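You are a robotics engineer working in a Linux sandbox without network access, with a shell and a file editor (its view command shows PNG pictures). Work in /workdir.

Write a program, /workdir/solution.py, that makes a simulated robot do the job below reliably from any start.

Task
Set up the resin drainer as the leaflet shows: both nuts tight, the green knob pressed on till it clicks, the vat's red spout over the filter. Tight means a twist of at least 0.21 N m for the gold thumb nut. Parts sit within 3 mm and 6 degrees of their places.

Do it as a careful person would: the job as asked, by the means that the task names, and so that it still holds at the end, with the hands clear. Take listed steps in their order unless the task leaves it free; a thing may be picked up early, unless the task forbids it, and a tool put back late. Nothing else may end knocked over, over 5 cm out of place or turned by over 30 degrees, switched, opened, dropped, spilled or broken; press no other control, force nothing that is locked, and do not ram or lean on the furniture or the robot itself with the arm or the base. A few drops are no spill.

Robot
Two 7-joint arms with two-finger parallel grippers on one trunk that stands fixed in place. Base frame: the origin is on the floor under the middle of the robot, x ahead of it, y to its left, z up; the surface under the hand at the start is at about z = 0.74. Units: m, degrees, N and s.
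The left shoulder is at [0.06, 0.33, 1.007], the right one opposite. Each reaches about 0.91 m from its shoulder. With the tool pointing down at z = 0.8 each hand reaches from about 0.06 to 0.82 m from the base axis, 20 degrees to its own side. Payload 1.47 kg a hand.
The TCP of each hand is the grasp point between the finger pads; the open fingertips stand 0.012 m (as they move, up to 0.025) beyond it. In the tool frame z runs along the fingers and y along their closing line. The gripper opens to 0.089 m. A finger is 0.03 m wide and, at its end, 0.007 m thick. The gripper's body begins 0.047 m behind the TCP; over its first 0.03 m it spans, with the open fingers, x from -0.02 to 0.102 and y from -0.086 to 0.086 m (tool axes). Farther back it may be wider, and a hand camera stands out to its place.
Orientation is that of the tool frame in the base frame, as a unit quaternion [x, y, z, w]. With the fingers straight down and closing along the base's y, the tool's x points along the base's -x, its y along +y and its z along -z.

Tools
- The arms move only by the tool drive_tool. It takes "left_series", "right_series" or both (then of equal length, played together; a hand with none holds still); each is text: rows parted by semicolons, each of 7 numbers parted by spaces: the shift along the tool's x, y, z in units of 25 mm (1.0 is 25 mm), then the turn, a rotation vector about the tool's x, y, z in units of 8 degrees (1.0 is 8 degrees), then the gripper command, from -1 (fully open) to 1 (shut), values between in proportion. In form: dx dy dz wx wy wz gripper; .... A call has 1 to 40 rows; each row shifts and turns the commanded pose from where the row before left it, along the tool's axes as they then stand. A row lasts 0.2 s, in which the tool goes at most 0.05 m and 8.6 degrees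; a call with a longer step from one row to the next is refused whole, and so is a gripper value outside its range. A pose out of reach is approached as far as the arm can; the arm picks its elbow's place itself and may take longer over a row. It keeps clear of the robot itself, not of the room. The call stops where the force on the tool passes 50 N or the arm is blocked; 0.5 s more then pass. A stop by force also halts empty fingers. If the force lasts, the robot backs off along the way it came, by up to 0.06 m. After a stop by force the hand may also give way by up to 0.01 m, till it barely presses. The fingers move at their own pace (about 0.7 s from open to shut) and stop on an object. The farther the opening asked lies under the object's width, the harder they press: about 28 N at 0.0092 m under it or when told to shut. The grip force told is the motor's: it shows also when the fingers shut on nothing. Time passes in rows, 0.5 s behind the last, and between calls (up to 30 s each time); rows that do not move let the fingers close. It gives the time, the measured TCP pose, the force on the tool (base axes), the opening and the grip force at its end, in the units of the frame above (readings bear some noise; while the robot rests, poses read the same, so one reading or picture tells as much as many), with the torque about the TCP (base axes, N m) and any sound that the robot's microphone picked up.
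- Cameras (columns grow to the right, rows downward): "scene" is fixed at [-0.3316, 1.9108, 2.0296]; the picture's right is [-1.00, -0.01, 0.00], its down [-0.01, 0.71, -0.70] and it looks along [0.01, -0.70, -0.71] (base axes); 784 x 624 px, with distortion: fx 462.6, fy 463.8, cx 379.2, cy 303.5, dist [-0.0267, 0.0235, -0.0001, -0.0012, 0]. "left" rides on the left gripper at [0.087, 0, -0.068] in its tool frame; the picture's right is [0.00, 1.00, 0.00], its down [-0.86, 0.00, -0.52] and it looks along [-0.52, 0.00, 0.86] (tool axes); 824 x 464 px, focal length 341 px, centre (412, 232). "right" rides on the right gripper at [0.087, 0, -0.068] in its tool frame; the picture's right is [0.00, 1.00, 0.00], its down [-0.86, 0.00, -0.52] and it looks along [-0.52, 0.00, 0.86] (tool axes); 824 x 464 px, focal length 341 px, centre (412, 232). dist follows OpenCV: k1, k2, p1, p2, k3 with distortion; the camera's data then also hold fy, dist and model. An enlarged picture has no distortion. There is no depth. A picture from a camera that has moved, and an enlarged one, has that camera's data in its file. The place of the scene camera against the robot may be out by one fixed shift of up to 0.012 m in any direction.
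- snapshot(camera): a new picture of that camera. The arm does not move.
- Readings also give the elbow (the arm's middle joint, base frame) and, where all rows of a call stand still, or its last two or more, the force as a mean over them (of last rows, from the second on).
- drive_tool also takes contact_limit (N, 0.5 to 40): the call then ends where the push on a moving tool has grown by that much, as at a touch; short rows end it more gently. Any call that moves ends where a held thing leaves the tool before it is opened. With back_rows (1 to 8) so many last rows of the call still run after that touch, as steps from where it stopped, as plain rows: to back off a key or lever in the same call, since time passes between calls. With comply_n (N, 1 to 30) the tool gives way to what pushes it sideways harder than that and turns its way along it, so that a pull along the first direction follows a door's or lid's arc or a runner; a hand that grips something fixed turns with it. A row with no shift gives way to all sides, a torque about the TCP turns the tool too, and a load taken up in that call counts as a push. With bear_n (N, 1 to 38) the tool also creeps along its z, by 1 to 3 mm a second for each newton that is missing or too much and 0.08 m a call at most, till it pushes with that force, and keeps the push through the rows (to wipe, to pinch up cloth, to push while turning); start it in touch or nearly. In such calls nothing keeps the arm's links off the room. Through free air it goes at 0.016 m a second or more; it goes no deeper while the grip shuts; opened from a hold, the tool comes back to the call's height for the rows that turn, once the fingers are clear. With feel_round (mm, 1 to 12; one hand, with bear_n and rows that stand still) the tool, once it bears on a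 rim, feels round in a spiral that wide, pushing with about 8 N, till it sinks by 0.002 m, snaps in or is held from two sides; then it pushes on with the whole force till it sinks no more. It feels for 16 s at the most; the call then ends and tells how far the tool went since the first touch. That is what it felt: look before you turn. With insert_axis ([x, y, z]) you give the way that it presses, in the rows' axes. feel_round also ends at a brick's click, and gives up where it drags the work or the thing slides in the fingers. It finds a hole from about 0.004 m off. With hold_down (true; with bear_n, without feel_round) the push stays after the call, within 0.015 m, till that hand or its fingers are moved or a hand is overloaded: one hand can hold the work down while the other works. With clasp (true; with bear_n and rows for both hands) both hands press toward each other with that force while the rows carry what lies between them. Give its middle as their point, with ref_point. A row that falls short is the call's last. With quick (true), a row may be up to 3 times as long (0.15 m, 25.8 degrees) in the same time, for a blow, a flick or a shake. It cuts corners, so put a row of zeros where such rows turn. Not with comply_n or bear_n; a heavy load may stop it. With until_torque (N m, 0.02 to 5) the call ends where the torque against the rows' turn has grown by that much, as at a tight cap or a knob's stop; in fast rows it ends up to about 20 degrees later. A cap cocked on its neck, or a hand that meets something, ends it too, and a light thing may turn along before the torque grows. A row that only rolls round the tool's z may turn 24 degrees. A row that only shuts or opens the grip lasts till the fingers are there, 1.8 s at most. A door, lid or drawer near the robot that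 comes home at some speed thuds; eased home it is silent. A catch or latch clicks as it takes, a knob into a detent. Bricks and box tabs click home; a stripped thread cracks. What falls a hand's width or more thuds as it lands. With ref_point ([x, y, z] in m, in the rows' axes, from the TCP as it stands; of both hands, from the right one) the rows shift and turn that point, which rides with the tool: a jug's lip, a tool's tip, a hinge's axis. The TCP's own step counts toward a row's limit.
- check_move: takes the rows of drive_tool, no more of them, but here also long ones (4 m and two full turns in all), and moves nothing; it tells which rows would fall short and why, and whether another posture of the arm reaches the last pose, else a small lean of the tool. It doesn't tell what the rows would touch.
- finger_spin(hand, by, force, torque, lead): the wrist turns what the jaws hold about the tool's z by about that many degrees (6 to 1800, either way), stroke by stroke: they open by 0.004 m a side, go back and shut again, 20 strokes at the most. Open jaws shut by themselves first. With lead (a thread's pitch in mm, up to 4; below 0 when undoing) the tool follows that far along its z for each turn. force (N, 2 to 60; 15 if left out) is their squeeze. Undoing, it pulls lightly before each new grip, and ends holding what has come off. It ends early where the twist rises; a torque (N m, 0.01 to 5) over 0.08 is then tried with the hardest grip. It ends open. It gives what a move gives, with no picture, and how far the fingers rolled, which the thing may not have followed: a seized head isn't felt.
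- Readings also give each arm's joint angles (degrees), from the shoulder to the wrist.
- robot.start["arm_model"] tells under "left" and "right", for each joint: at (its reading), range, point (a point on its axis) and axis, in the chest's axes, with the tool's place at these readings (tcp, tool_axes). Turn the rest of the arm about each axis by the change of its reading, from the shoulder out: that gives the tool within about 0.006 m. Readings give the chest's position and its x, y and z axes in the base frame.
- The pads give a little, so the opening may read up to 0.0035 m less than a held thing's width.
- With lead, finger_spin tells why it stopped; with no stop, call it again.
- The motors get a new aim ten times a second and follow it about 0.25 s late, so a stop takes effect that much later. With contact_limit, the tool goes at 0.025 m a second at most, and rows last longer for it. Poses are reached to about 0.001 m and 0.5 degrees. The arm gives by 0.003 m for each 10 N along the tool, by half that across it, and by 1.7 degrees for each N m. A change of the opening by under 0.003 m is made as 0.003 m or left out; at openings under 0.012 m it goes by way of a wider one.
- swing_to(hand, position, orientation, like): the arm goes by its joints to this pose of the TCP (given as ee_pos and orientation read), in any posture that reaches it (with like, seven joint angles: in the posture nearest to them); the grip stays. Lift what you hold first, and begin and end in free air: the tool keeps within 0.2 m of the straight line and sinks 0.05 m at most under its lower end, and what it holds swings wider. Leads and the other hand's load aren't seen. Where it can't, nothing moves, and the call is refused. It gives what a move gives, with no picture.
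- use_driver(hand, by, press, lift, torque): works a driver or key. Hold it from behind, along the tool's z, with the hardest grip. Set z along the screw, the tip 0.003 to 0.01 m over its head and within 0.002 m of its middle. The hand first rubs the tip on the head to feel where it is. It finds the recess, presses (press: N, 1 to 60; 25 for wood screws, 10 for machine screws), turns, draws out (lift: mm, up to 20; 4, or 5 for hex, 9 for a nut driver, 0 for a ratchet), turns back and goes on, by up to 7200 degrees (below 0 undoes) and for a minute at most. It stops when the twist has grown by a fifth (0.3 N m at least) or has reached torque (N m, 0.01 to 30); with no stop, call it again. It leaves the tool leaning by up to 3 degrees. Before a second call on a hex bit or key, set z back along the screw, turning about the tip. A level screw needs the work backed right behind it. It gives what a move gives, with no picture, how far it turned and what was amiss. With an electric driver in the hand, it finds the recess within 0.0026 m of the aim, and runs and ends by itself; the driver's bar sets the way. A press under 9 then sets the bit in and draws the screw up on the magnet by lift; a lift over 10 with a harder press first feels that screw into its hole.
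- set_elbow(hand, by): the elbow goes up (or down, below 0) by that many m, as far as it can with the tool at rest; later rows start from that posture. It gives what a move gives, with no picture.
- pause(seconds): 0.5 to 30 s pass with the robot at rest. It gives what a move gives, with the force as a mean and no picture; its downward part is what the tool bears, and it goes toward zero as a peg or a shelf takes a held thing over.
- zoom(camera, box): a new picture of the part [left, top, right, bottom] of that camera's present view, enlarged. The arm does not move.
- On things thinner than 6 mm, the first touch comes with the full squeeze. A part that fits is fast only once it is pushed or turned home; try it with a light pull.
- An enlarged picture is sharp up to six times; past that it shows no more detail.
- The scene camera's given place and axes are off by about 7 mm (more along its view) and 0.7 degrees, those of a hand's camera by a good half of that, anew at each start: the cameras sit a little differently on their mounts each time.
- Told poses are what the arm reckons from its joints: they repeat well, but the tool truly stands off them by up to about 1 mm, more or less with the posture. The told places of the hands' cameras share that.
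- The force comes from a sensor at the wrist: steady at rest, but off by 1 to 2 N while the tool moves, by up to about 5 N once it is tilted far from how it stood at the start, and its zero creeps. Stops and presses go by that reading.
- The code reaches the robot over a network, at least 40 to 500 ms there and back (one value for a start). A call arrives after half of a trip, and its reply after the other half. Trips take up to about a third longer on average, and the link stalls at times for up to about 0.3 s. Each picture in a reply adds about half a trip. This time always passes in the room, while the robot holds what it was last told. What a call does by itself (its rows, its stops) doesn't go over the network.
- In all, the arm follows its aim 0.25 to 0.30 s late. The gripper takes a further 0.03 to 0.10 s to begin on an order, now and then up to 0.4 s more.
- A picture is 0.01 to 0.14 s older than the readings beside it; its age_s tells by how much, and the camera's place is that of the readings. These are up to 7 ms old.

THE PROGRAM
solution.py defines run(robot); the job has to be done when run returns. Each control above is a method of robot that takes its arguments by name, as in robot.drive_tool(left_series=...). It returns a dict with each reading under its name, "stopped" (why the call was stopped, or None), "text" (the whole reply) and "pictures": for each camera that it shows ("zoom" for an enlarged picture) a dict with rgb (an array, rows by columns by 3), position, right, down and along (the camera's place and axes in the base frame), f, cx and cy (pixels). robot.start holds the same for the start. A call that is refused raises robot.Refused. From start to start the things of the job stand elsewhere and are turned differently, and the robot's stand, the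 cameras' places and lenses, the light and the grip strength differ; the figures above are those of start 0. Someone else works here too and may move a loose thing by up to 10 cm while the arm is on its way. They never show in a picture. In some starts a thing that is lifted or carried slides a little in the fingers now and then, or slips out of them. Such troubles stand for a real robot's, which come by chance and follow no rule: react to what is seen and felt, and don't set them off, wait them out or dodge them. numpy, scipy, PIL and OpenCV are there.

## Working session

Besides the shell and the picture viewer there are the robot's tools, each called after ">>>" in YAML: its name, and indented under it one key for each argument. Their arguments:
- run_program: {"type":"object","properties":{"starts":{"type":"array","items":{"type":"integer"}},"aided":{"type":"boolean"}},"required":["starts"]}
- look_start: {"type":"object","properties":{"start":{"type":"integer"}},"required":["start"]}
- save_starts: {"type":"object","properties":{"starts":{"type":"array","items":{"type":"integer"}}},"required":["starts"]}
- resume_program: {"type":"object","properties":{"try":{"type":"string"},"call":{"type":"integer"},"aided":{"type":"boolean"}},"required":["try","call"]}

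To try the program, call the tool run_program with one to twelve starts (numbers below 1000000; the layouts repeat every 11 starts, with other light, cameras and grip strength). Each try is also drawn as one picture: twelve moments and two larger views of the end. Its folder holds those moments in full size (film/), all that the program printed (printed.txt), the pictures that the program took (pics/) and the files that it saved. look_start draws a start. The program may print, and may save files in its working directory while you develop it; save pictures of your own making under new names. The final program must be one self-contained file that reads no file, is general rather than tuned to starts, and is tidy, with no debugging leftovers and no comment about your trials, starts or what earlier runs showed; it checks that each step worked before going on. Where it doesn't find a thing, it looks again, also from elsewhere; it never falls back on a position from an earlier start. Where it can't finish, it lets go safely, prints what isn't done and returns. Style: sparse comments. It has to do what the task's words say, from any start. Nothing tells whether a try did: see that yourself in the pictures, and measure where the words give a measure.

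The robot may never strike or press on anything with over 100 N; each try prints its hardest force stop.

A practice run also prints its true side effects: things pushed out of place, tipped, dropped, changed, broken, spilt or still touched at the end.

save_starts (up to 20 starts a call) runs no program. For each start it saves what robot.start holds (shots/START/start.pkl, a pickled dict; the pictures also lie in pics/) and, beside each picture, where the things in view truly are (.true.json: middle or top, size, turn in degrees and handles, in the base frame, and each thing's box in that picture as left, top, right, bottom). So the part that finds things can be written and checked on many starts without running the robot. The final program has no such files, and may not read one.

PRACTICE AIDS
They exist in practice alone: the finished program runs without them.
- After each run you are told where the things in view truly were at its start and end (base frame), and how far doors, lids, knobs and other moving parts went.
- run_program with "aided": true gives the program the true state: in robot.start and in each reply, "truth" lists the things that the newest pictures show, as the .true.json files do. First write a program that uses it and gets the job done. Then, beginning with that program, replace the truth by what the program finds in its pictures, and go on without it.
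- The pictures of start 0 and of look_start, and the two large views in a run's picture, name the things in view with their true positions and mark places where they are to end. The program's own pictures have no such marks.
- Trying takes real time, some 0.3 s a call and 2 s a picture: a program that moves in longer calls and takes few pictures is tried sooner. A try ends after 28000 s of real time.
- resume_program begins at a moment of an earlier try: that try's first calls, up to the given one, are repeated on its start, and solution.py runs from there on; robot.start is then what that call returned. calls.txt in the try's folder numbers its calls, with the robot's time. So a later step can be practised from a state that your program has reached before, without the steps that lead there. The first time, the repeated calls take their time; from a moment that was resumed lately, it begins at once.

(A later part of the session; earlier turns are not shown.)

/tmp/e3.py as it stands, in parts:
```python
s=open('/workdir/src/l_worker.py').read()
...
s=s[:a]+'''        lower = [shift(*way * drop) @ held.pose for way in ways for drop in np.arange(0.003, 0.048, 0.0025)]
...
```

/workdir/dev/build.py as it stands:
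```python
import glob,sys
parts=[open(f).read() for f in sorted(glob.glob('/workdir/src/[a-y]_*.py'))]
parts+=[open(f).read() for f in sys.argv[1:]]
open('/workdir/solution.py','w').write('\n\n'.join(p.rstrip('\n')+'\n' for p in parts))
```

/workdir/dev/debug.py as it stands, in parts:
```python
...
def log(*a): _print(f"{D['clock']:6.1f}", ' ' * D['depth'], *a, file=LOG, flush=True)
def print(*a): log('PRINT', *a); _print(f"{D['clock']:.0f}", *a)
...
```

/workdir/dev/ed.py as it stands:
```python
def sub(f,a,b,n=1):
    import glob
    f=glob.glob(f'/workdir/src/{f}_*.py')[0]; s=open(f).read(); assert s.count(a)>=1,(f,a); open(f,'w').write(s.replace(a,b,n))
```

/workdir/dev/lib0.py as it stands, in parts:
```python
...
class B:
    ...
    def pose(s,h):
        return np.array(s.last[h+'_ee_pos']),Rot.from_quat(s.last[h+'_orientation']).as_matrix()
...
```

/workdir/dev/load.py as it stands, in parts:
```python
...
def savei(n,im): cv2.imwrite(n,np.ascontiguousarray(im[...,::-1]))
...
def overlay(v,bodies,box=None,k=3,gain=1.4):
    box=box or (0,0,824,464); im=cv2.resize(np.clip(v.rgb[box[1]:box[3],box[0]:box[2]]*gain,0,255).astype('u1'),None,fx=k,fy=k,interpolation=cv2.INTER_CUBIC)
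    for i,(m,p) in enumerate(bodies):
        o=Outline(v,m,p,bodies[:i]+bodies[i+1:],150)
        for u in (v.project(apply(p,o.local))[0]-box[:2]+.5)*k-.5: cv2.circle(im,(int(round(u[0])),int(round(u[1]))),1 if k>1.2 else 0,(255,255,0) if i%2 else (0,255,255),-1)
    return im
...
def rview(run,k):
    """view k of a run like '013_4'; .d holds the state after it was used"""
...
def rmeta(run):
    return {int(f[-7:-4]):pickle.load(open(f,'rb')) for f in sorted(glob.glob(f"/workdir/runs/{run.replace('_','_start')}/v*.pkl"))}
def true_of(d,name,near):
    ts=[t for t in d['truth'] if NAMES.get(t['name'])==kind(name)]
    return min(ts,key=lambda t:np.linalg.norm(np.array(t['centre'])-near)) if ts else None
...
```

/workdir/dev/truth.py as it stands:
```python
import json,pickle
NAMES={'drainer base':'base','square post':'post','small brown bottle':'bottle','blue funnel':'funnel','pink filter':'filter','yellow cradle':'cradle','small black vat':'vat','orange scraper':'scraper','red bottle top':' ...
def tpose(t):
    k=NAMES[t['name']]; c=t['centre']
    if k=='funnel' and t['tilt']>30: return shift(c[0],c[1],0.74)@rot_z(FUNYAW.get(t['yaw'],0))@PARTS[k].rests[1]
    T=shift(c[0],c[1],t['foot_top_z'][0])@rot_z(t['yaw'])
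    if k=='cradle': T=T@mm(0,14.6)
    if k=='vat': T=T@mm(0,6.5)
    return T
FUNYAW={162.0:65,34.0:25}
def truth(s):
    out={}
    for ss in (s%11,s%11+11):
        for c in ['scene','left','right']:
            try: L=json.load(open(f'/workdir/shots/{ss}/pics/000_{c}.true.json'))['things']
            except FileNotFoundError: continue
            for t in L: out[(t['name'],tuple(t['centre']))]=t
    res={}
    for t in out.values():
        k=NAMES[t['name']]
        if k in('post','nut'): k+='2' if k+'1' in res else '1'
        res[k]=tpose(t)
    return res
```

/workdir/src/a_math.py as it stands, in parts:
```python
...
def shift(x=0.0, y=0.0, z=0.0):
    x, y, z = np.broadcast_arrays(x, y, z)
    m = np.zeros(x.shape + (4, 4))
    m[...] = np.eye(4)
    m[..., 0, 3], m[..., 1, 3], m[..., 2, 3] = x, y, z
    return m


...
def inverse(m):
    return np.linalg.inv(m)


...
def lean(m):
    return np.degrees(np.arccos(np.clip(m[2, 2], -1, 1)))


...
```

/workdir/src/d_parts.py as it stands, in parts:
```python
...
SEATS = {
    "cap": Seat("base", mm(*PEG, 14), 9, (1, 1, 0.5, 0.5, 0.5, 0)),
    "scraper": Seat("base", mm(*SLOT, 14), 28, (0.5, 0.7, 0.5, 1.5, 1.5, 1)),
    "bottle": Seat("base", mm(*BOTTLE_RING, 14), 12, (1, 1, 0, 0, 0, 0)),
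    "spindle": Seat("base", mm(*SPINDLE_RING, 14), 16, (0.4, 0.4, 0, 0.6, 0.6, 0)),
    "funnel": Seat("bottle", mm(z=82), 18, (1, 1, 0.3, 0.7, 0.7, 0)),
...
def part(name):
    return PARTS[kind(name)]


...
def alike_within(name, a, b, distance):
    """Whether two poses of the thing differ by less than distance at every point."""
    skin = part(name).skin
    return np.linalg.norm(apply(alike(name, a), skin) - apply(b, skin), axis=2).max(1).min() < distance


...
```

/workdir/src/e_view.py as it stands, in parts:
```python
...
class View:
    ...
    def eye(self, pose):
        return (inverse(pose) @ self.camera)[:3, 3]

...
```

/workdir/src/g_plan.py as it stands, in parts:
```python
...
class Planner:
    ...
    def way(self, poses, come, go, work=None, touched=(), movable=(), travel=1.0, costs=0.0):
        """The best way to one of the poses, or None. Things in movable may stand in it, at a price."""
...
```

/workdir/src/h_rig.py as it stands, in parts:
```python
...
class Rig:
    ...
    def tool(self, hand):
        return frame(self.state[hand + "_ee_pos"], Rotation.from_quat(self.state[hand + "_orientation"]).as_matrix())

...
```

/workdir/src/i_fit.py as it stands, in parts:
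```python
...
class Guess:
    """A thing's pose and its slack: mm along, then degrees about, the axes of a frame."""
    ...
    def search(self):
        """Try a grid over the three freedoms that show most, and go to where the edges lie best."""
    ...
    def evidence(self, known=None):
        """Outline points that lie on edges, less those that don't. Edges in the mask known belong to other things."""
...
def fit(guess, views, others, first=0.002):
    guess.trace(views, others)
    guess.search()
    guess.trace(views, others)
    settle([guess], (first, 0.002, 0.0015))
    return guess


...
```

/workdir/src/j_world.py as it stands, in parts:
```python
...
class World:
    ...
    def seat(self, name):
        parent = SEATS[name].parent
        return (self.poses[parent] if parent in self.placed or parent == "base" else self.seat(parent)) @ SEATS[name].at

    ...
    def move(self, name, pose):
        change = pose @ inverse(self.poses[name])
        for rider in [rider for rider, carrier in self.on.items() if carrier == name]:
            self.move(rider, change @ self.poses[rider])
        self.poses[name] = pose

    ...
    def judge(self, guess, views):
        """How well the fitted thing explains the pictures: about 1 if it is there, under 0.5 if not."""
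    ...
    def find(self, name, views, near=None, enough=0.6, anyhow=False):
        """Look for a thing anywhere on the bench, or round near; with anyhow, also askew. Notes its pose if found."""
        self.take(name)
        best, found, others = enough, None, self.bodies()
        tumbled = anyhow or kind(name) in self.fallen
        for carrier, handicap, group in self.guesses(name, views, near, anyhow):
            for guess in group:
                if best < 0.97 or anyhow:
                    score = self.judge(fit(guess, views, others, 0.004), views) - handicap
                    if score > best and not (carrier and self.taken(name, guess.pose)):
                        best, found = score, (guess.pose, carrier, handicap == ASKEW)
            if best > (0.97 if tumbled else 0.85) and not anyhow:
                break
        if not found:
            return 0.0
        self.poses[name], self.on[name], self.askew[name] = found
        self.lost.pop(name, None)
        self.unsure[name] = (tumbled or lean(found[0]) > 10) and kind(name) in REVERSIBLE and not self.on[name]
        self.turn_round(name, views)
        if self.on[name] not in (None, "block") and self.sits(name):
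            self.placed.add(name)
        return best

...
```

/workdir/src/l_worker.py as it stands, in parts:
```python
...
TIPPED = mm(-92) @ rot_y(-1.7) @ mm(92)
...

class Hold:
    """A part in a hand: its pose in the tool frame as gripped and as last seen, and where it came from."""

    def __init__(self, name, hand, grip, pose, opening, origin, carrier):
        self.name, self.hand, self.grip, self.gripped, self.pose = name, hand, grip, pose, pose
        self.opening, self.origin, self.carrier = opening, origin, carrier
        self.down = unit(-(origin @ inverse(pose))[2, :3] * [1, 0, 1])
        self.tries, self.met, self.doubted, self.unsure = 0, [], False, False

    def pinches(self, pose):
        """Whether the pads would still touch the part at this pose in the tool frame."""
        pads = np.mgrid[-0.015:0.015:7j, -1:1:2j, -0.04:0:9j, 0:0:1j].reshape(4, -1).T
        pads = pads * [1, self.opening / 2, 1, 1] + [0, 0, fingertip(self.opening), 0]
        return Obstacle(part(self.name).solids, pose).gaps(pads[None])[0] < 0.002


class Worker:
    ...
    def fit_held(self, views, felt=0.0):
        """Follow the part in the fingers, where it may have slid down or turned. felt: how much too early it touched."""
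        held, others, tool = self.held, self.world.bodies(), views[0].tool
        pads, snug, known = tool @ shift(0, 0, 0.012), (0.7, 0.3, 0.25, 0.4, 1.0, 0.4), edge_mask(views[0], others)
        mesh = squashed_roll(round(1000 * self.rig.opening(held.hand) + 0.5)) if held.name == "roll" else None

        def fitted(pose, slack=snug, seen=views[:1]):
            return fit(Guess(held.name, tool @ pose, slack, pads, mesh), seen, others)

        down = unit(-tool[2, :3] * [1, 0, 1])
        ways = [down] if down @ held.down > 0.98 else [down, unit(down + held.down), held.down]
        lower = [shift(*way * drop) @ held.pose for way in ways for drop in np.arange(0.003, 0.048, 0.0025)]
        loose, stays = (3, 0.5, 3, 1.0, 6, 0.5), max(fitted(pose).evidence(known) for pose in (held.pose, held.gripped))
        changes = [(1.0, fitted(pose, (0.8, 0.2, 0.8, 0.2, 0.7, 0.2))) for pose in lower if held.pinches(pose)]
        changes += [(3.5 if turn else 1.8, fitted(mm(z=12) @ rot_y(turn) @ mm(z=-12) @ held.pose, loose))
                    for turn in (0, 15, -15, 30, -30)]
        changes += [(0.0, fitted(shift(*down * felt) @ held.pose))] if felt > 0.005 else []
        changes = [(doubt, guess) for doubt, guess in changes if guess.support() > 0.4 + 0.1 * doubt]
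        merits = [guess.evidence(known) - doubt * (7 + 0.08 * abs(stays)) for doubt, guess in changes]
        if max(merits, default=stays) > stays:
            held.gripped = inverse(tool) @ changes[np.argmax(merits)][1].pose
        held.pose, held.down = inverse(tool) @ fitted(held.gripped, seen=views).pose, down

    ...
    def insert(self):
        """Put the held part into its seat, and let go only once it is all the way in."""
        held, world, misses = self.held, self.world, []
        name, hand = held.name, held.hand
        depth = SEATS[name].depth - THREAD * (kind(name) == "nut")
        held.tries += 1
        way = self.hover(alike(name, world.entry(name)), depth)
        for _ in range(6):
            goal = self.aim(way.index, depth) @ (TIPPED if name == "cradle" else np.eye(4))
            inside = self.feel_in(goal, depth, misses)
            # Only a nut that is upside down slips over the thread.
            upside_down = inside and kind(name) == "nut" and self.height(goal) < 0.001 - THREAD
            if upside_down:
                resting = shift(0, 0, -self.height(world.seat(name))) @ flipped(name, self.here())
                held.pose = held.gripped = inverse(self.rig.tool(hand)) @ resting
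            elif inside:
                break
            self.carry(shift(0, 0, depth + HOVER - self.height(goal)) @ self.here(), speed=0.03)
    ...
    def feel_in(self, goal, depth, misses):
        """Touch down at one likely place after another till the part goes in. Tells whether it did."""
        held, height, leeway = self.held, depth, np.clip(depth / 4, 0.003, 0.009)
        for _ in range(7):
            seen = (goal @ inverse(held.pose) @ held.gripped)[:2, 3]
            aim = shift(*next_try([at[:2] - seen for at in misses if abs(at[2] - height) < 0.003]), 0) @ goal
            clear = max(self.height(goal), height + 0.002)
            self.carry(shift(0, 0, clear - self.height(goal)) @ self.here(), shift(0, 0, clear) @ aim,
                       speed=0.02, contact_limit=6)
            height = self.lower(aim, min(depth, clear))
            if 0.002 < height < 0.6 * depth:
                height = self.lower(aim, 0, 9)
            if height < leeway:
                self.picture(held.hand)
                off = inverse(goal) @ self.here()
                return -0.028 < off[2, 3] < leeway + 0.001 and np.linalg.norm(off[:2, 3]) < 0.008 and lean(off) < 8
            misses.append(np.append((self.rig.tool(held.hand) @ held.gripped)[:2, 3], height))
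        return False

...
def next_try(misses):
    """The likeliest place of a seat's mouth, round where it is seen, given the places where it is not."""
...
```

View /tmp/m.png

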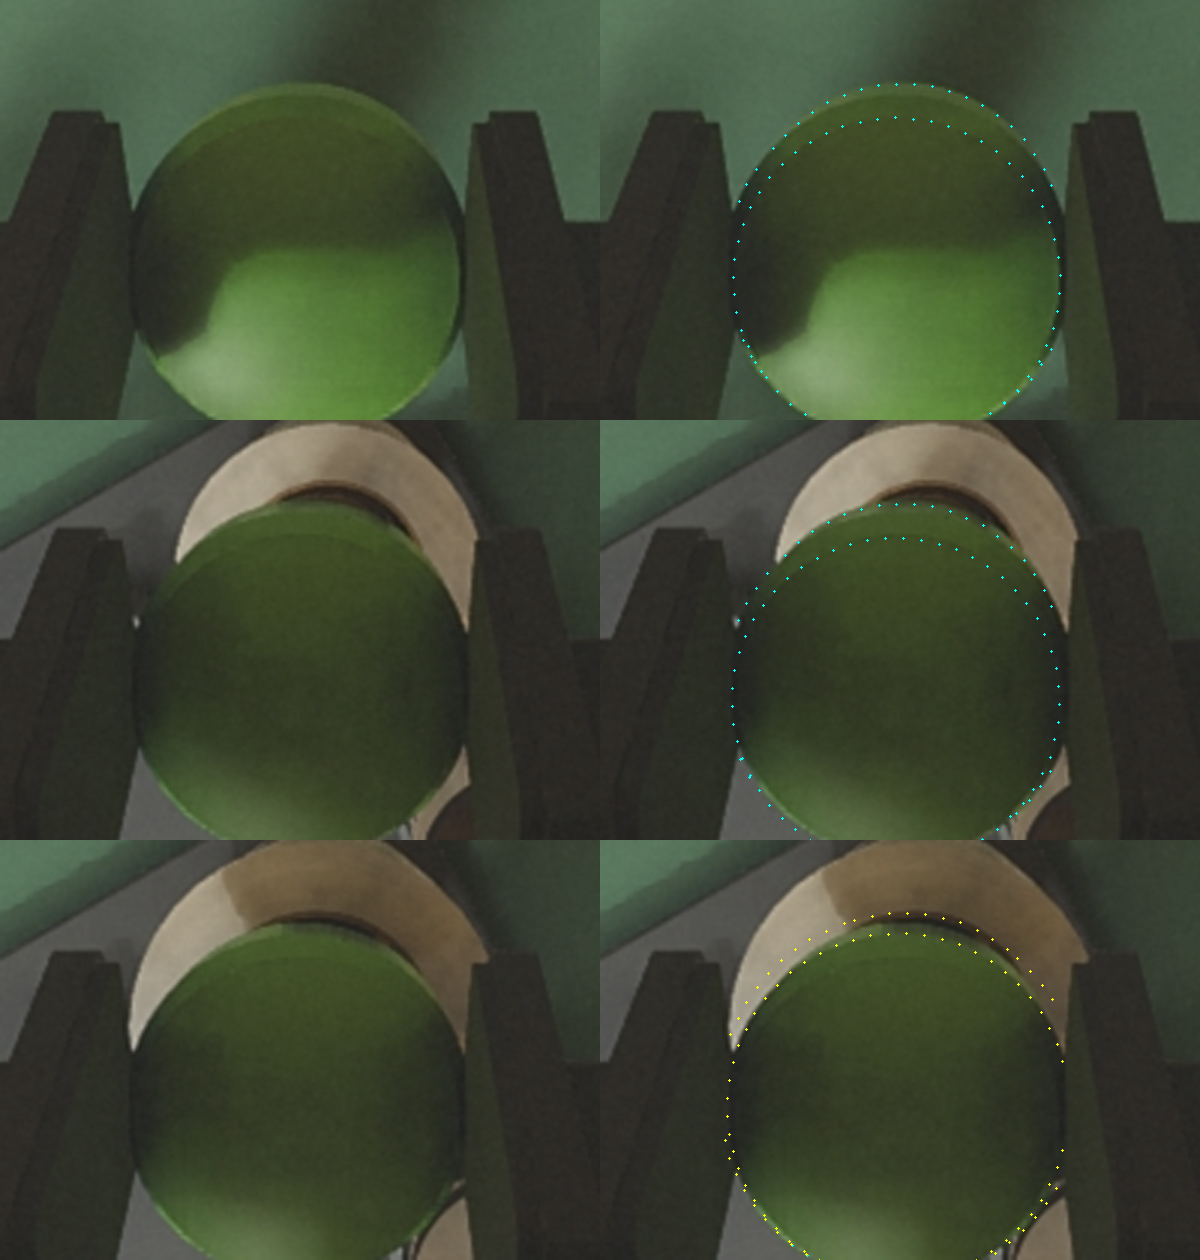

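```bash
cd /workdir && cat > dev/t_slid.py <<'EOF'
import glob,re,sys,numpy as np
def vec(s): return np.array([float(x) for x in s.split()])
for r in sys.argv[1:]:
  for f in sorted(glob.glob(f'runs/{r}_start*/log.txt')):
    n=0; touched=False; prev=None
    for l in open(f):
        if '> fetch' in l: n=0; touched=False; prev=None
        if 'STOP' in l and n: touched=True
        m=re.search(r'held v(\d+) (\w+) (\[.*?\]) (SLID)? *(felt \S+)? *d\[(.*?)\] (\S+)deg(?: T\[(.*?)\] tilt (\S+))?',l)
        if m:
            n+=1
            T=vec(m[8]) if m[8] else None
            if m[4]:
                print(f[5:8],f.split('start')[1][:2],'v'+m[1],m[2],'pic',n,'touched'*touched,m[3],m[5] or '','d %.0f'%np.linalg.norm(vec(m[6])),m[7]+'deg','T',None if T is None else T.round().astype(int),m[9],'prevT',None if prev is None else prev.round().astype(int), 'BAD' if T is not None and np.linalg.norm(T)>3.5 else '')
            prev=T
EOF
python3 dev/t_slid.py 025 026 029
```

```text
025 22 v20 post2 pic 2  [38, 62, 44, 44]  d 4 0.1deg T [ 2  0 -1] 0.2/0 prevT [-1  0  0] 
025 22 v43 bottle pic 3  [11, 41, 11, 11]  d 6 1.1deg T [ 0  0 -7] 1.2/1 prevT [0 1 0] BAD
025 22 v159 vat pic 1  [114, 138, 114, 114]  d 2 0.4deg T [0 2 1] 0.3/0 prevT None 
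025 23 v26 scraper pic 3  [50, 65, 50, 50]  d 1 1.2deg T [2 0 1] 1.1/0 prevT [1 0 0] 
025 23 v55 funnel pic 2  [-31, 92, -31, -31]  d 3 2.3deg T [0 0 0] 87.8/88 prevT [0 0 0] 
025 23 v122 cradle pic 2  [158, 232, 158, 158]  d 1 0.1deg T [ 1 -2  0] 0.0/0 prevT [ 1 -1  0] 
025 23 v183 vat pic 2  [25, 166, 25, 25]  d 8 0.4deg T [ 2 -2  0] 25.0/25 prevT [ 2 -1  0] 
025 24 v53 roll pic 1  [100, 115, 100, 100]  d 2 1.4deg T [ 1 -1 -1] 1.3/0 prevT None 
025 24 v88 post1 pic 2  [47, 77, 58, 58]  d 2 0.5deg T [1 0 1] 0.3/0 prevT [ 0 -1  0] 
025 24 v103 cradle pic 1  [109, 126, 109, 109]  d 3 0.2deg T [-1  1  1] 0.2/0 prevT None 
025 25 v30 bottle pic 2  [32, 87, 32, 32]  d 3 0.4deg T [0 1 1] 0.4/0 prevT [-1  0  0] 
025 26 v92 knob pic 3  [-17, 0, -11, -11]  d 41 0.1deg T [ -3   0 -43] 0.1/40 prevT [-3  0 -1] BAD
025 26 v94 knob pic 4  [-44, -13, -44, -44]  d 46 0.6deg T [ -4  -1 -88] 0.8/39 prevT [ -3   0 -43] BAD
025 28 v13 cap pic 1  [36, 47, 36, 36]  d 3 1.5deg T [-2 -2 -2] 1.5/0 prevT None BAD
025 29 v60 roll pic 1  [127, 151, 127, 127]  d 2 0.0deg T [1 1 2] 0.3/0 prevT None 
025 30 v54 post2 pic 2  [91, 106, 91, 91]  d 2 0.2deg T [0 0 0] 0.0/0 prevT [0 0 0] 
025 32 v56 roll pic 1  [117, 137, 117, 117]  d 2 0.3deg T [ 0 -1  3] 0.2/0 prevT None 
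025 32 v93 post2 pic 2  [55, 91, 73, 73]  d 3 0.3deg T [-2  0 -2] 0.3/0 prevT [ 0  0 -1] 
026 27 v139 roll pic 4 touched [56, 136]  d 9 3.6deg T [-5  8  0] 3.4/0 prevT [-1  1  0] BAD
026 27 v140 roll pic 5 touched [84, 177]  d 2 2.7deg T [-4  7  2] 0.7/0 prevT [-5  8  0] BAD
026 33 v55 bottle pic 3  [25, 35]  d 8 1.8deg T [ 1  0 -8] 1.8/0 prevT [0 1 0] BAD
026 33 v119 roll pic 4 touched [21, 133]  d 7 1.8deg T [ 3 -3  4] 1.6/0 prevT [-1  1  1] BAD
026 33 v155 post1 pic 1  [24, 94]  d 21 0.5deg T [0 0 0] 0.5/1 prevT None 
026 34 v57 vat pic 1  [108, 262]  d 3 0.9deg T [1 2 1] 1.0/0 prevT None 
026 34 v72 funnel pic 1  [59, 191]  d 4 1.4deg T [-2  2  1] 66.4/65 prevT None 
026 34 v88 funnel pic 12 touched [75, 108]  d 3 9.0deg T [0 1 0] 8.8/9 prevT [ 2 -2 -1] 
026 34 v104 roll pic 4 touched [65, 147]  d 7 1.5deg T [ 6 -2  4] 1.4/0 prevT [1 1 1] BAD
026 36 v130 roll pic 4 touched [8, 139]  d 8 1.4deg T [2 6 4] 1.5/0 prevT [-1  0  0] BAD
026 36 v176 knob pic 1  [30, 48]  d 1 10.1deg T [-2  1  0] 99.9/85 prevT None 
026 36 v362 vat pic 1  [-3, 174]  d 4 2.5deg T [0 0 0] 2.6/3 prevT None 
026 37 v75 roll pic 4 touched [20, 119]  d 7 2.1deg T [-6 -3  4] 1.9/0 prevT [0 0 1] BAD
029 49 v46 spindle pic 1  [17, 102]  d 21 0.4deg T [ 0 -1  0] 0.2/0 prevT None 
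029 50 v122 nut1 pic 2  [-2, 24]  d 5 1.7deg T [ 1 -1 -3] 1.8/1 prevT [-1 -1 -1] 
029 51 v113 cradle pic 1  [103, 152]  d 2 0.3deg T [-2 -1  1] 0.2/0 prevT None 
029 52 v32 bottle pic 2  [1, 135]  d 6 0.0deg T [ 0  0 -1] 0.2/0 prevT [0 0 0] 
029 53 v80 knob pic 3  [-6, 31]  d 6 5.0deg T [ 1 -3  5] 4.9/0 prevT [-1  0  0] BAD
029 53 v102 knob pic 14 touched [23, 64]  d 7 0.7deg T [-1  0  0] 0.7/2 prevT [ 0 -2  5] 
029 54 v59 roll pic 2  [-38, 77]  d 2 0.3deg T [ 1 -1  1] 0.2/0 prevT [1 0 1] 
029 55 v36 scraper pic 3  [5, 13]  d 7 1.1deg T [ 0  0 -1] 1.2/1 prevT [ 0 -2  3] 
029 56 v63 funnel pic 3  [40, 100]  d 3 1.1deg T [-1 -1  0] 1.2/5 prevT [-2 -1  2] 
029 56 v107 roll pic 1  [62, 158]  d 3 0.0deg T [1 1 3] 0.0/0 prevT None 
029 56 v133 knob pic 2  [-22, -3]  d 3 0.7deg T [ 0  0 -2] 0.5/1 prevT [ 0 -1  0] 
029 57 v84 knob pic 2  [13, 36]  d 3 5.9deg T [1 1 3] 5.9/1 prevT [0 0 0] 
```

```bash
cd /workdir && python3 dev/lg.py 029_56 170 425 | cut -c1-150 | grep -v "refit.*base" | awk '/lower height/{printf "%s ", $5; next} {print}' | head -60
```

```text
0.8  199.8 > fetch spindle l g4(-30) 1.6+0.4=2.0 to [ 0.62 -0.21]
0.1  236.2 < confirm spindle seat d[ 0.1 -0. 0.9] 150.0deg
 236.2 > fetch funnel l g14(-45) 3.9+0.5=4.4 to [ 0.61 -0.11]
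 258.7 held v62 funnel [97 102] d[ 1.6 1.1 -1.6] 1.2deg T[-1.8 -0.6 2.4] tilt 1.1/5
 258.7 refit v62 bottle False [0.07] 33 tint 1.00 0.00 1 d[0. 0. 0.] 0.0deg T[ 0.8 0.1 -0.6] tilt 0.5/0
 261.6 held v63 funnel [40 100] SLID d[-0.9 -0.2 2.6] 1.1deg T[-1. -1.1 -0.4] tilt 1.2/5
 261.6 refit v63 bottle True [0.36] 58 tint 1.00 0.00 2 d[0.5 2.1 0. ] 0.0deg T[ 1.3 2.2 -0.6] tilt 0.5/0
 266.4 refit v65 bottle None [] 334 tint 0.00 0.00 0 d[0. 0. 0.] 0.0deg T[ 1.3 2.2 -0.6] tilt 0.5/0
19.1 19.0 19.2 18.9 19.2 18.7 18.9  292.4 refit v68 bottle None [] 354 tint 0.00 0.00 0 d[0. 0. 0.] 0.0deg T[ 1.1 2.1 -0.6] tilt 0.5/0
18.4 18.7 18.5 18.0 18.4 18.6 18.6  315.8 refit v70 bottle False [0.28] 33 tint 0.00 0.00 0 d[0. 0. 0.] 0.0deg T[ 1.1 2.1 -0.6] tilt 0.5/0
 318.5 refit v71 bottle None [] 335 tint 0.00 0.00 0 d[0. 0. 0.] 0.0deg T[ 1.1 2.1 -0.6] tilt 0.5/0
19.0 18.6 19.2 19.5 18.7 18.8 18.8  342.4 refit v73 bottle False [0.26] 33 tint 1.00 0.00 1 d[0. 0. 0.] 0.0deg T[ 1.2 1.8 -0.6] tilt 0.5/0
 345.1 refit v74 bottle True [0.45] 61 tint 1.00 0.00 2 d[ 1.7 -0.9 0. ] 0.0deg T[ 3. 0.9 -0.5] tilt 0.5/0
18.6 18.4 18.5 18.6 18.9 18.7 18.6  368.8 refit v76 bottle False [0.27] 27 tint 1.00 0.00 1 d[0. 0. 0.] 0.0deg T[ 2.7 1.3 -0.5] tilt 0.5/0
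 371.5 refit v77 bottle True [0.41] 60 tint 1.00 0.00 2 d[ 2.3 -0.7 0. ] 0.0deg T[ 5. 0.6 -0.5] tilt 0.5/0
18.1 18.1 17.9 17.9 18.3 18.1 18.3  395.5 refit v79 bottle False [0.28] 29 tint 1.00 0.00 2 d[0. 0. 0.] 0.0deg T[ 5.1 0.3 -0.5] tilt 0.5/0
 398.3 refit v80 bottle True [0.34] 61 tint 0.00 0.00 0 d[ 1.2 -1.4 0. ] 0.0deg T[ 6.3 -1.2 -0.5] tilt 0.5/0
19.1 18.9 19.0 18.9 18.9 18.8 18.6  422.0 PRINT the funnel does not go into its place; trying again
```

```bash
cd /workdir && python3 dev/lg.py 029_56 236 292 -a | cut -c1-170 | grep -v "lower height" | head -24; grep -n "def tpose" -A12 dev/truth.py; cat > /tmp/v.py <<'EOF'
exec(open('/workdir/dev/load.py').read())
run='029_56'; M=rmeta(run); ims=[]
for k in (60,61,62,63,65,67):
    v=rview(run,k); d=M[k]
    b=[(part('funnel').mesh,v.tool@d['held'][1] if d['held'] else d['poses']['funnel']),(part('bottle').mesh,d['poses']['bottle'])]
    ims.append(overlay(v,b,(212,130,612,464),1.5,1.2))
    t=true_of(d,'funnel',d['tool'][:3,3]); print(k,t)
savei('/tmp/m.png',np.vstack([np.hstack(ims[:2]),np.hstack(ims[2:4]),np.hstack(ims[4:])]))
EOF
python3 /tmp/v.py | cut -c1-250
```

```text
 236.2 #151 drive l 5 p [ 597.4 -181.3 921.9] F [0.0 0.3 -0.6] w 41.6 0.0 q
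 236.2 refit v57 base True [0.85] 312 tint 0.96 0.01 33 d[-0.1 -0.1 0. ] 0.0deg T[ 0.3 -0.4 -0.2] yaw 0.3
 236.2 refit v57 spindle True [0.61] 212 tint 0.99 0.00 5 d[ 0.1 -0. 0.9] 0.2deg T[-0.4 -0.2 0.4] tilt 0.2/0
 236.2 < confirm spindle seat d[ 0.1 -0. 0.9] 150.0deg
 236.2 > install ==== funnel
 236.2 > fetch funnel l g14(-45) 3.9+0.5=4.4 to [ 0.61 -0.11]
 240.0 #153 swing l p [ 603.5 278.1 1098.2] F [-0.1 -0.1 -0.5] w 41.6 0.0 [-18 -10 23 117 1 41 -93]
 241.7 #154 swing l p [544.8 384.3 844.3] F [0.1 0.2 -0.1] w 41.6 0.0 [-25 6 12 146 -45 -2 -82]
 243.0 #155 drive l 1 p [545.1 383.1 843.6] F [0.0 0.0 -0.4] w 75.6 0.1 q
 243.0 refit v58 funnel True [0.94] 289 tint 1.00 0.00 53 d[-1.7 -0.7 0. ] 0.9deg T[-0.4 -0.1 1.1] tilt 65.1/65
 243.0 refit v58 block True [0.99] 243 tint 1.00 0.00 8 d[ 0.1 0.5 -0. ] 0.2deg T[-0.3 0.2 -0. ] yaw 0.1
 243.0 refit v58 post1 True [0.91] 308 tint 0.50 0.06 25 d[ 2.6 -3.2 0.1] 2.1deg T[-0.6 -0.5 0.5] tilt 0.5/0 yaw -1.8
 243.0 refit v58 post2 True [1.0] 60 tint 0.00 1.00 1 d[-0.2 -1. 0. ] 0.4deg T[-4.7 1.7 0.5] tilt 1.7/0 yaw -0.2
 245.9 #157 drive l 9 {6} p [565. 385. 807.7] F [-0.1 -0.2 -0.5] w 75.6 0.1 q
 245.9 refit v59 funnel True [0.96] 297 tint 0.98 0.00 49 d[-1.3 1.3 0. ] 4.8deg T[-1.6 1.2 1.1] tilt 65.2/65
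 248.1 #159 drive l 6 {6} p [579. 387.8 783.1] F [0.2 0.4 -0.4] w 75.6 0.0 q
 248.1 refit v60 funnel True [0.56] 402 tint 0.87 0.01 49 d[ 0.3 -2. 0. ] 0.2deg T[-1.4 -0.8 1.1] tilt 65.2/65
 249.3 #161 drive l 1 {6} p [578.8 384. 783. ] F [0.0 -0.8 -0.8] w 75.6 0.1 q
 250.7 #162 drive l 1 p [578.9 384. 784.4] F [0.1 -1.0 2.5] w 58.3 28.1 q
 252.8 #163 drive l 7 p [578.4 384.1 833.1] F [-0.3 -0.1 -0.6] w 58.3 27.7 q
 252.8 held v61 funnel [163 182] d[-1.1 -0.4 1.3] 0.8deg T[-1.2 1.4 0.5] tilt 66.4/66
 252.8 > insert ==
 255.9 #165 swing l p [ 522.7 362.3 1225.8] F [-0.2 0.1 -0.3] w 58.3 27.6 [-16 -21 11 106 -1 67 -112]
 258.7 #166 swing l p [ 607.8 -101.7 953.8] F [0.0 -0.1 -0.6] w 58.3 27.8 [-3 32 44 107 -1 7 -30]
3:def tpose(t):
4-    k=NAMES[t['name']]; c=t['centre']
5-    if k=='funnel' and t['tilt']>30: return shift(c[0],c[1],0.74)@rot_z(FUNYAW.get(t['yaw'],0))@PARTS[k].rests[1]
6-    T=shift(c[0],c[1],t['foot_top_z'][0])@rot_z(t['yaw'])
7-    if k=='cradle': T=T@mm(0,14.6)
8-    if k=='vat': T=T@mm(0,6.5)
9-    return T
10-FUNYAW={162.0:65,34.0:25}
11-def truth(s):
12-    out={}
13-    for ss in (s%11,s%11+11):
14-        for c in ['scene','left','right']:
15-            try: L=json.load(open(f'/workdir/shots/{ss}/pics/000_{c}.true.json'))['things']
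60 {'name': 'blue funnel', 'centre': [0.598, 0.402, 0.759], 'size': [0.06, 0.06, 0.055], 'yaw': 162.0, 'tilt': 65, 'foot_top_z': [0.709, 0.809]}
61 {'name': 'blue funnel', 'centre': [0.599, 0.401, 0.808], 'size': [0.06, 0.06, 0.055], 'yaw': 162.0, 'tilt': 66, 'foot_top_z': [0.758, 0.858]}
62 {'name': 'blue funnel', 'centre': [0.616, -0.113, 0.92], 'size': [0.06, 0.06, 0.055], 'yaw': -132.0, 'tilt': 5, 'foot_top_z': [0.889, 0.951]}
63 {'name': 'blue funnel', 'centre': [0.617, -0.113, 0.886], 'size': [0.06, 0.06, 0.055], 'yaw': -132.0, 'tilt': 5, 'foot_top_z': [0.855, 0.917]}
65 {'name': 'blue funnel', 'centre': [0.617, -0.109, 0.888], 'size': [0.06, 0.06, 0.055], 'yaw': -133.0, 'tilt': 4, 'foot_top_z': [0.858, 0.918]}
67 {'name': 'blue funnel', 'centre': [0.619, -0.109, 0.92], 'size': [0.06, 0.06, 0.055], 'yaw': -132.0, 'tilt': 4, 'foot_top_z': [0.89, 0.95]}
```

```bash
cd /workdir && cat > dev/t_refit.py <<'EOF'
import glob,re,sys,numpy as np,collections
def vec(s): return np.array([float(x) for x in s.split()])
R=collections.defaultdict(list)
for r in sys.argv[1:]:
  for f in sorted(glob.glob(f'runs/{r}_start*/log.txt')):
    ins=None
    for l in open(f):
        if '> install' in l: cur=l.split()[-1]
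        if '> insert' in l: ins=True
        if '> release' in l or 'PRINT' in l: ins=None
        m=re.search(r'refit v(\d+) (\w+) True \[(.*?)\] (\d+) .* d\[(.*?)\] \S+deg T\[(.*?)\]',l)
        if m and ins:
            s=float(m[3].split(',')[-1]); d=vec(m[5]); T=vec(m[6])
            R[m[2].rstrip('12'), min(int(s*10),8)].append((np.linalg.norm((T-d)[:2]),np.linalg.norm(T[:2]),np.linalg.norm(d[:2]),int(m[4])))
for k in sorted(R):
    a=np.array(R[k]); 
    if k[0] in('base','bottle','funnel','spindle','post','cradle'): print(k,len(a),'before %.2f after %.2f move %.2f max %.1f pts %d'%(a[:,0].mean(),a[:,1].mean(),a[:,2].mean(),a[:,2].max(),np.median(a[:,3])))
EOF
python3 dev/t_refit.py 025 026 029
cat > /tmp/v.py <<'EOF'
exec(open('/workdir/dev/load.py').read())
run='029_56'; M=rmeta(run)
for k in (61,62,63,65,67):
    v=rview(run,k); d=M[k]; others=[(part(n).mesh,p) for n,p in d['poses'].items()]
    out=[]
    for sl in ((3,.5,3,1,6,.5),(3,.5,3,3,6,3),(3,1.5,3,4,6,4)):
        g=fit(Guess('funnel',v.tool@d['gripped'],sl,v.tool@shift(0,0,.012)),[v],others)
        out.append((round(g.evidence()),round(lean(g.pose),1),(g.pose[:3,2]).round(2).tolist()))
    print(k,out)
EOF
python3 /tmp/v.py
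```

```text
('base', 3) 1 before 4.48 after 3.22 move 1.66 max 1.7 pts 783
('base', 6) 9 before 1.06 after 1.17 move 1.27 max 2.5 pts 181
('base', 7) 56 before 1.23 after 1.32 move 1.15 max 4.8 pts 236
('base', 8) 499 before 1.11 after 1.01 move 0.71 max 6.6 pts 501
('bottle', 3) 4 before 1.93 after 2.71 move 1.79 max 2.2 pts 48
('bottle', 4) 5 before 1.93 after 2.73 move 1.66 max 2.4 pts 60
('bottle', 5) 7 before 3.36 after 3.07 move 1.75 max 4.5 pts 59
('bottle', 6) 10 before 1.63 after 1.81 move 1.53 max 3.0 pts 149
('bottle', 7) 23 before 1.13 after 1.23 move 0.57 max 3.3 pts 223
('bottle', 8) 38 before 1.07 after 1.14 move 0.78 max 3.2 pts 224
('cradle', 6) 1 before 6.03 after 1.28 move 4.75 max 4.8 pts 175
('cradle', 7) 5 before 0.95 after 0.74 move 0.65 max 1.4 pts 369
('cradle', 8) 96 before 1.30 after 1.22 move 0.66 max 6.2 pts 375
('funnel', 6) 2 before 0.62 after 0.66 move 0.21 max 0.2 pts 425
('funnel', 7) 1 before 0.92 after 1.30 move 0.45 max 0.4 pts 432
('funnel', 8) 39 before 1.21 after 0.87 move 0.77 max 3.0 pts 206
('post', 7) 12 before 1.47 after 1.34 move 0.76 max 1.4 pts 160
('post', 8) 152 before 1.19 after 1.19 move 0.52 max 2.0 pts 139
('spindle', 7) 7 before 0.48 after 0.66 move 0.40 max 1.0 pts 243
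('spindle', 8) 71 before 1.07 after 1.09 move 0.51 max 3.0 pts 134
61 [(175, np.float64(68.4), [-0.5, -0.78, 0.37]), (176, np.float64(68.5), [-0.52, -0.77, 0.37]), (175, np.float64(68.5), [-0.51, -0.78, 0.37])]
62 [(118, np.float64(5.4), [-0.05, 0.08, 1.0]), (119, np.float64(5.6), [-0.06, 0.07, 1.0]), (120, np.float64(5.6), [-0.08, 0.06, 1.0])]
63 [(112, np.float64(5.6), [-0.06, 0.08, 1.0]), (112, np.float64(5.7), [-0.08, 0.06, 0.99]), (113, np.float64(6.0), [-0.09, 0.06, 0.99])]
65 [(120, np.float64(3.5), [-0.03, 0.05, 1.0]), (120, np.float64(3.6), [-0.05, 0.04, 1.0]), (120, np.float64(3.9), [-0.06, 0.03, 1.0])]
67 [(116, np.float64(3.2), [-0.03, 0.05, 1.0]), (118, np.float64(3.2), [-0.04, 0.03, 1.0]), (119, np.float64(3.7), [-0.06, 0.02, 1.0])]
```

```bash
cd /workdir && cat > /tmp/e1.py <<'EOF'
exec(open('/workdir/dev/ed.py').read())
sub('j','''            return 0.0
        self.move(name, guess.pose)
        return support''','''            return 0.0
        if support > 0.5 or name not in self.placed:
            self.move(name, guess.pose)
        return support''')
sub('j','''                    score = self.judge(fit(guess, views, others, 0.004), views) - handicap
''','''                    score = self.judge(fit(guess, views, others, 0.004), views) - handicap
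                    if name == "spindle" and carrier and "roll" in self.lost:
                        cover = fit(Guess("roll", self.seat("roll"), SEATS["roll"].play), views, others)
                        if self.judge(cover, views) > max(score, 0.85):
                            score, guess.pose = self.judge(cover, views) + 0.1, self.seat(name)
''')
sub('l','''class Hold:
    """A part in a hand: its pose in the tool frame as gripped and as last seen, and where it came from."""

    def __init__(self, name, hand, grip, pose, opening, origin, carrier):
        self.name, self.hand, self.grip, self.gripped, self.pose = name, hand, grip, pose, pose
''','''class Hold:
    """A part in a hand, and where it came from.

    Its pose in the tool frame is kept as first gripped, as gripped since it last slid, and as last seen.
    caution: how clearly a picture has to show a slide."""

    def __init__(self, name, hand, grip, pose, opening, origin, carrier):
        self.name, self.hand, self.grip, self.caution = name, hand, grip, 1.0
        self.first = self.gripped = self.pose = pose
''')
sub('l','guess.evidence(known) - doubt * (7 + 0.08 * abs(stays)) for','guess.evidence(known) - held.caution * doubt * (7 + 0.08 * abs(stays)) for')
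sub('l','''        for _ in range(6):
            goal = self.aim(way.index, depth) @ (TIPPED if name == "cradle" else np.eye(4))
''','''        for caution in (1, 0.2, 5, 1, 0.2, 1):
            if caution > 1 and alike_within(name, held.first, held.gripped, 0.012):
                held.pose = held.gripped = held.first
            held.caution = caution
            goal = self.aim(way.index, depth) @ (TIPPED if name == "cradle" else np.eye(4))
''')
sub('l','''            seen = (goal @ inverse(held.pose) @ held.gripped)[:2, 3]
            aim = shift(*next_try([at[:2] - seen for at in misses if abs(at[2] - height) < 0.003]), 0) @ goal
''','''            tried = [(tool @ held.pose - goal)[:3, 3] for tool in misses]
            aim = shift(*next_try([at[:2] for at in tried if abs(at[2] - height) < 0.003]), 0) @ goal
''')
sub('l','misses.append(np.append((self.rig.tool(held.hand) @ held.gripped)[:2, 3], height))','misses.append(self.rig.tool(held.hand))')
EOF
python3 /tmp/e1.py; grep -n "NOROUTE" runs/029*/log.txt | cut -c1-330; grep -c "met something as they turned" runs/029*/log.txt | tr '\n' ' '; grep -h "tighten" runs/029*/log.txt | sed 's/np.float64//g' | awk '{printf "%s ", substr($5,1,5)}'
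```

```text
runs/029_start49/log.txt:512: 516.2    NOROUTE left [[54.0, 64.0, -15.0, 48.0, -17.0, 63.0, 86.0], [16.0, 17.0, 3.0, 99.0, -17.0, 36.0, 29.0]] [21.26 12.64] [[0.6291276381800734, -0.14407301133970865, 0.8219353819965833], [0.6931876935772878, 0.14354282208103752, 1.0112264414783034]]
runs/029_start58/log.txt:36:  66.3   NOROUTE right [[2.0, -46.0, -10.0, 121.0, -7.0, 104.0, 31.0], [-100.0, -70.0, 48.0, 106.0, 42.0, 132.0, 136.0]] [37.76 40.  ] [[0.270812621258391, -0.3999045983524225, 1.160172724261955], [0.36741977424125827, -0.26920082612329094, 1.1]]
runs/029_start48/log.txt:0 runs/029_start49/log.txt:0 runs/029_start50/log.txt:0 runs/029_start51/log.txt:0 runs/029_start52/log.txt:0 runs/029_start53/log.txt:0 runs/029_start54/log.txt:0 runs/029_start55/log.txt:0 runs/029_start56/log.txt:0 runs/029_start57/log.txt:0 runs/029_start58/log.txt:0 (0.29 (0.30 (0.28 (0.07 (0.33 (0.29 (0.32 (0.30 (0.35 (0.31 (0.30 (0.28 (0.37 (0.34 (0.14 (0.35 (0.28 (0.29 (0.31 (0.32 (0.33 (0.29 (0.28 (0.32 
```

```bash
cd /workdir && python3 dev/lg.py 029_49 495 545 -a | cut -c1-170 | grep -v refit | head -24; sed -n '/def route/,/^$/p' src/g_plan.py; sed -n '/def route/,$p' src/g_plan.py | head -60
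```

```text
 497.1 #333 drive l 2 {2.5} p [656.8 50.3 938.6] F [0.6 -1.0 0.3] w 69.8 27.5 q
 497.1 > release ==
 498.2 #334 drive l 1 p [656.6 50.4 937.3] F [0.1 -0.6 0.2] w 80.3 0.0 q
 500.2 #335 drive l 6 p [656.8 50. 998. ] F [0.2 -0.5 -0.2] w 80.3 0.0 q
 500.2 < confirm cradle seat d[0.6 0. 0.3] 0.3deg
 500.2 > install ==== nut1
 500.2 > fetch nut1 l g4(-30) 2.0+0.4=2.4 to [0.69 0.14]
 503.9 #337 drive l 1 p [656.7 50. 997.8] F [0.2 -0.5 -0.2] w 43.3 0.0 q
 505.5 #338 swing l p [ 507.1 -169.2 1159.4] F [0.8 -0.3 -0.5] w 43.7 0.1 [60 38 -13 39 -8 88 60]
 507.0 #339 swing l p [ 599.2 -162.4 837.2] F [0.5 -0.5 -0.5] w 43.3 0.1 [58 60 -15 53 -18 63 88]
 510.0 #341 drive l 9 {6} p [ 616.3 -150.5 796.1] F [0.6 0.1 -0.3] w 43.3 0.1 q
 512.3 #343 drive l 6 {6} p [ 629.5 -143.9 773.6] F [0.7 -0.2 -0.3] w 43.7 0.1 q
 514.0 #345 drive l 1 p [ 629.2 -143.9 773.6] F [0.6 -0.2 -0.5] w 26.9 27.7 q
 516.2 #346 drive l 7 p [ 629.3 -144.4 823. ] F [0.6 -0.1 -1.5] w 26.9 28.0 q
 516.2 held v130 nut1 [54 55] d[-0. -0.1 0. ] 0.3deg T[-0. -0.8 -0.4] tilt 0.3/0
 516.2 > insert ==
 516.2 NOROUTE left [[54.0 64.0 -15.0 48.0 -17.0 63.0 86.0] [16.0 17.0 3.0 99.0 -17.0 36.0 29.0]] [21.26 12.64] [[0.6291276381800734 -0.14407301133970865 0.82193538199658
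 521.0 #348 drive l 7 {6} p [ 629.5 -144.3 883.1] F [1.1 -0.2 -1.2] w 26.9 27.7 q
 521.0 PRINT there is no free route for the left arm; trying again
 521.0 > insert ==
 523.5 #349 swing l p [ 581.8 -104.6 1063.1] F [0.8 -0.2 -1.0] w 26.9 27.5 [58 40 -16 52 -18 82 77]
 526.4 #350 swing l p [ 663.2 152.3 1089.9] F [0.7 -0.4 -1.2] w 26.9 27.6 [17 8 3 98 -14 46 26]
 527.5 #351 swing l p [ 693.2 143.3 1010.6] F [1.0 -0.3 -0.4] w 26.9 27.5 [17 17 2 100 -16 36 29]
 527.5 held v131 nut1 [31 33] d[-0.3 -0.4 0. ] 0.1deg T[-0.6 -0.3 0.1] tilt 0.4/0
    def route(self, goal, opening, load, seed=0):
        """Postures that lead to goal along free straight lines in joint space, or None."""
        ends = np.array([self.now, goal])
        end_tools, end_gaps = self.chain.tool(ends), self.clearance(ends, opening, load)

    def route(self, goal, opening, load, seed=0):
        """Postures that lead to goal along free straight lines in joint space, or None."""
        ends = np.array([self.now, goal])
        end_tools, end_gaps = self.chain.tool(ends), self.clearance(ends, opening, load)

        def free(a, b):
            q = a + (b - a) * np.linspace(0, 1, int(np.linalg.norm(b - a) / 1.2) + 2)[:, None]
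            for some in (q[::8], q):
                tools = self.chain.tool(some)[:, :3, 3]
                away = np.linalg.norm(tools[:, None] - end_tools[:, :3, 3], axis=2)
                needed = np.minimum(0.028, (np.minimum(end_gaps, 0.012) - 0.002 + 0.15 * away).min(1))
                if (self.clearance(some, opening, load) < needed).any():
                    return False
            return True

        rng, nodes, known = np.random.default_rng(seed), ends, {}
        for level in range(7):
            if level:
                more = self.detours(ends, end_tools, level, rng)
                nodes = np.concatenate([nodes, more[self.clearance(more, opening, load) > 0.028]])
            length = np.abs(nodes[:, None] - nodes).max(2) + 0.3 * np.linalg.norm(nodes[:, None] - nodes, axis=2) + 45
            for _ in range(40):
                for (i, j), good in known.items():
                    length[i, j] = length[j, i] = length[i, j] if good else np.inf
                before = dijkstra(length, indices=1, return_predecessors=True)[1]
                if before[0] < 0:
                    break
                path = [0]
                while path[-1] != 1:
                    path.append(before[path[-1]])
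                for leg in zip(path, path[1:]):
                    if leg not in known:
                        known[leg] = free(*nodes[list(leg)])
                    if not known[leg]:
                        break
                else:
                    return nodes[path[1:]]
        return None

    def detours(self, ends, tools, level, rng):
        """Postures to go by: the ends raised and drawn in, then more and more scattered ones."""
        share = rng.random((12 * level, 1))
        q = np.concatenate([np.repeat(ends, 8, axis=0), ends[0] * (1 - share) + ends[1] * share])
        q[16:] += rng.normal(0, 8 * (level - 1), q[16:].shape)
        start = self.chain.tool(q)
        inward = unit((self.chain.shoulder - start[:, :3, 3]) * [1, 1, 0])
        step = inward * rng.uniform(0, 0.07 * level, (len(q), 1)) + Z * rng.uniform(0.03, 0.2, (len(q), 1))
        step[16:, 2] = np.maximum(0, BENCH + rng.uniform(0.25, 0.5, len(q) - 16) - start[16:, 2, 3])
        for share in np.linspace(0.25, 1, 4):
            q = self.chain.follow(q, shift(*step.T * share) @ start, 2)[0]
        return q[(self.chain.room(q) > 10) & (q[:, 3] > 35)]
```

```bash
cd /workdir && python3 dev/build.py dev/debug.py && python3 -c "import solution" && OMP_NUM_THREADS=1 timeout 500 python3 dev/t_find.py 029_53 spindle 2>&1 | tail -12 | cut -c1-200
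```

```text
BAD 029_53 spindle v103+3 0.55   [0.5, 0.55, 0.65, 0.42] [-452.   952.7  -14.5] tilt 0/0 2s
BAD 029_53 spindle v106+3 0.55 base  [0.55, 0.18, 0.63, 0.59] [-0.7  0.8 -0.1] tilt 0/0 3s
BAD 029_53 spindle v109+7 0.46   [0.4, 0.46, 0.19, 0.19] [211.8 677.2 -14.5] tilt 0/0 4s
BAD 029_53 spindle v116+3 0.00   [0, 0, 0.09, 0] None 0.0 1s
029_53 4 cases
```

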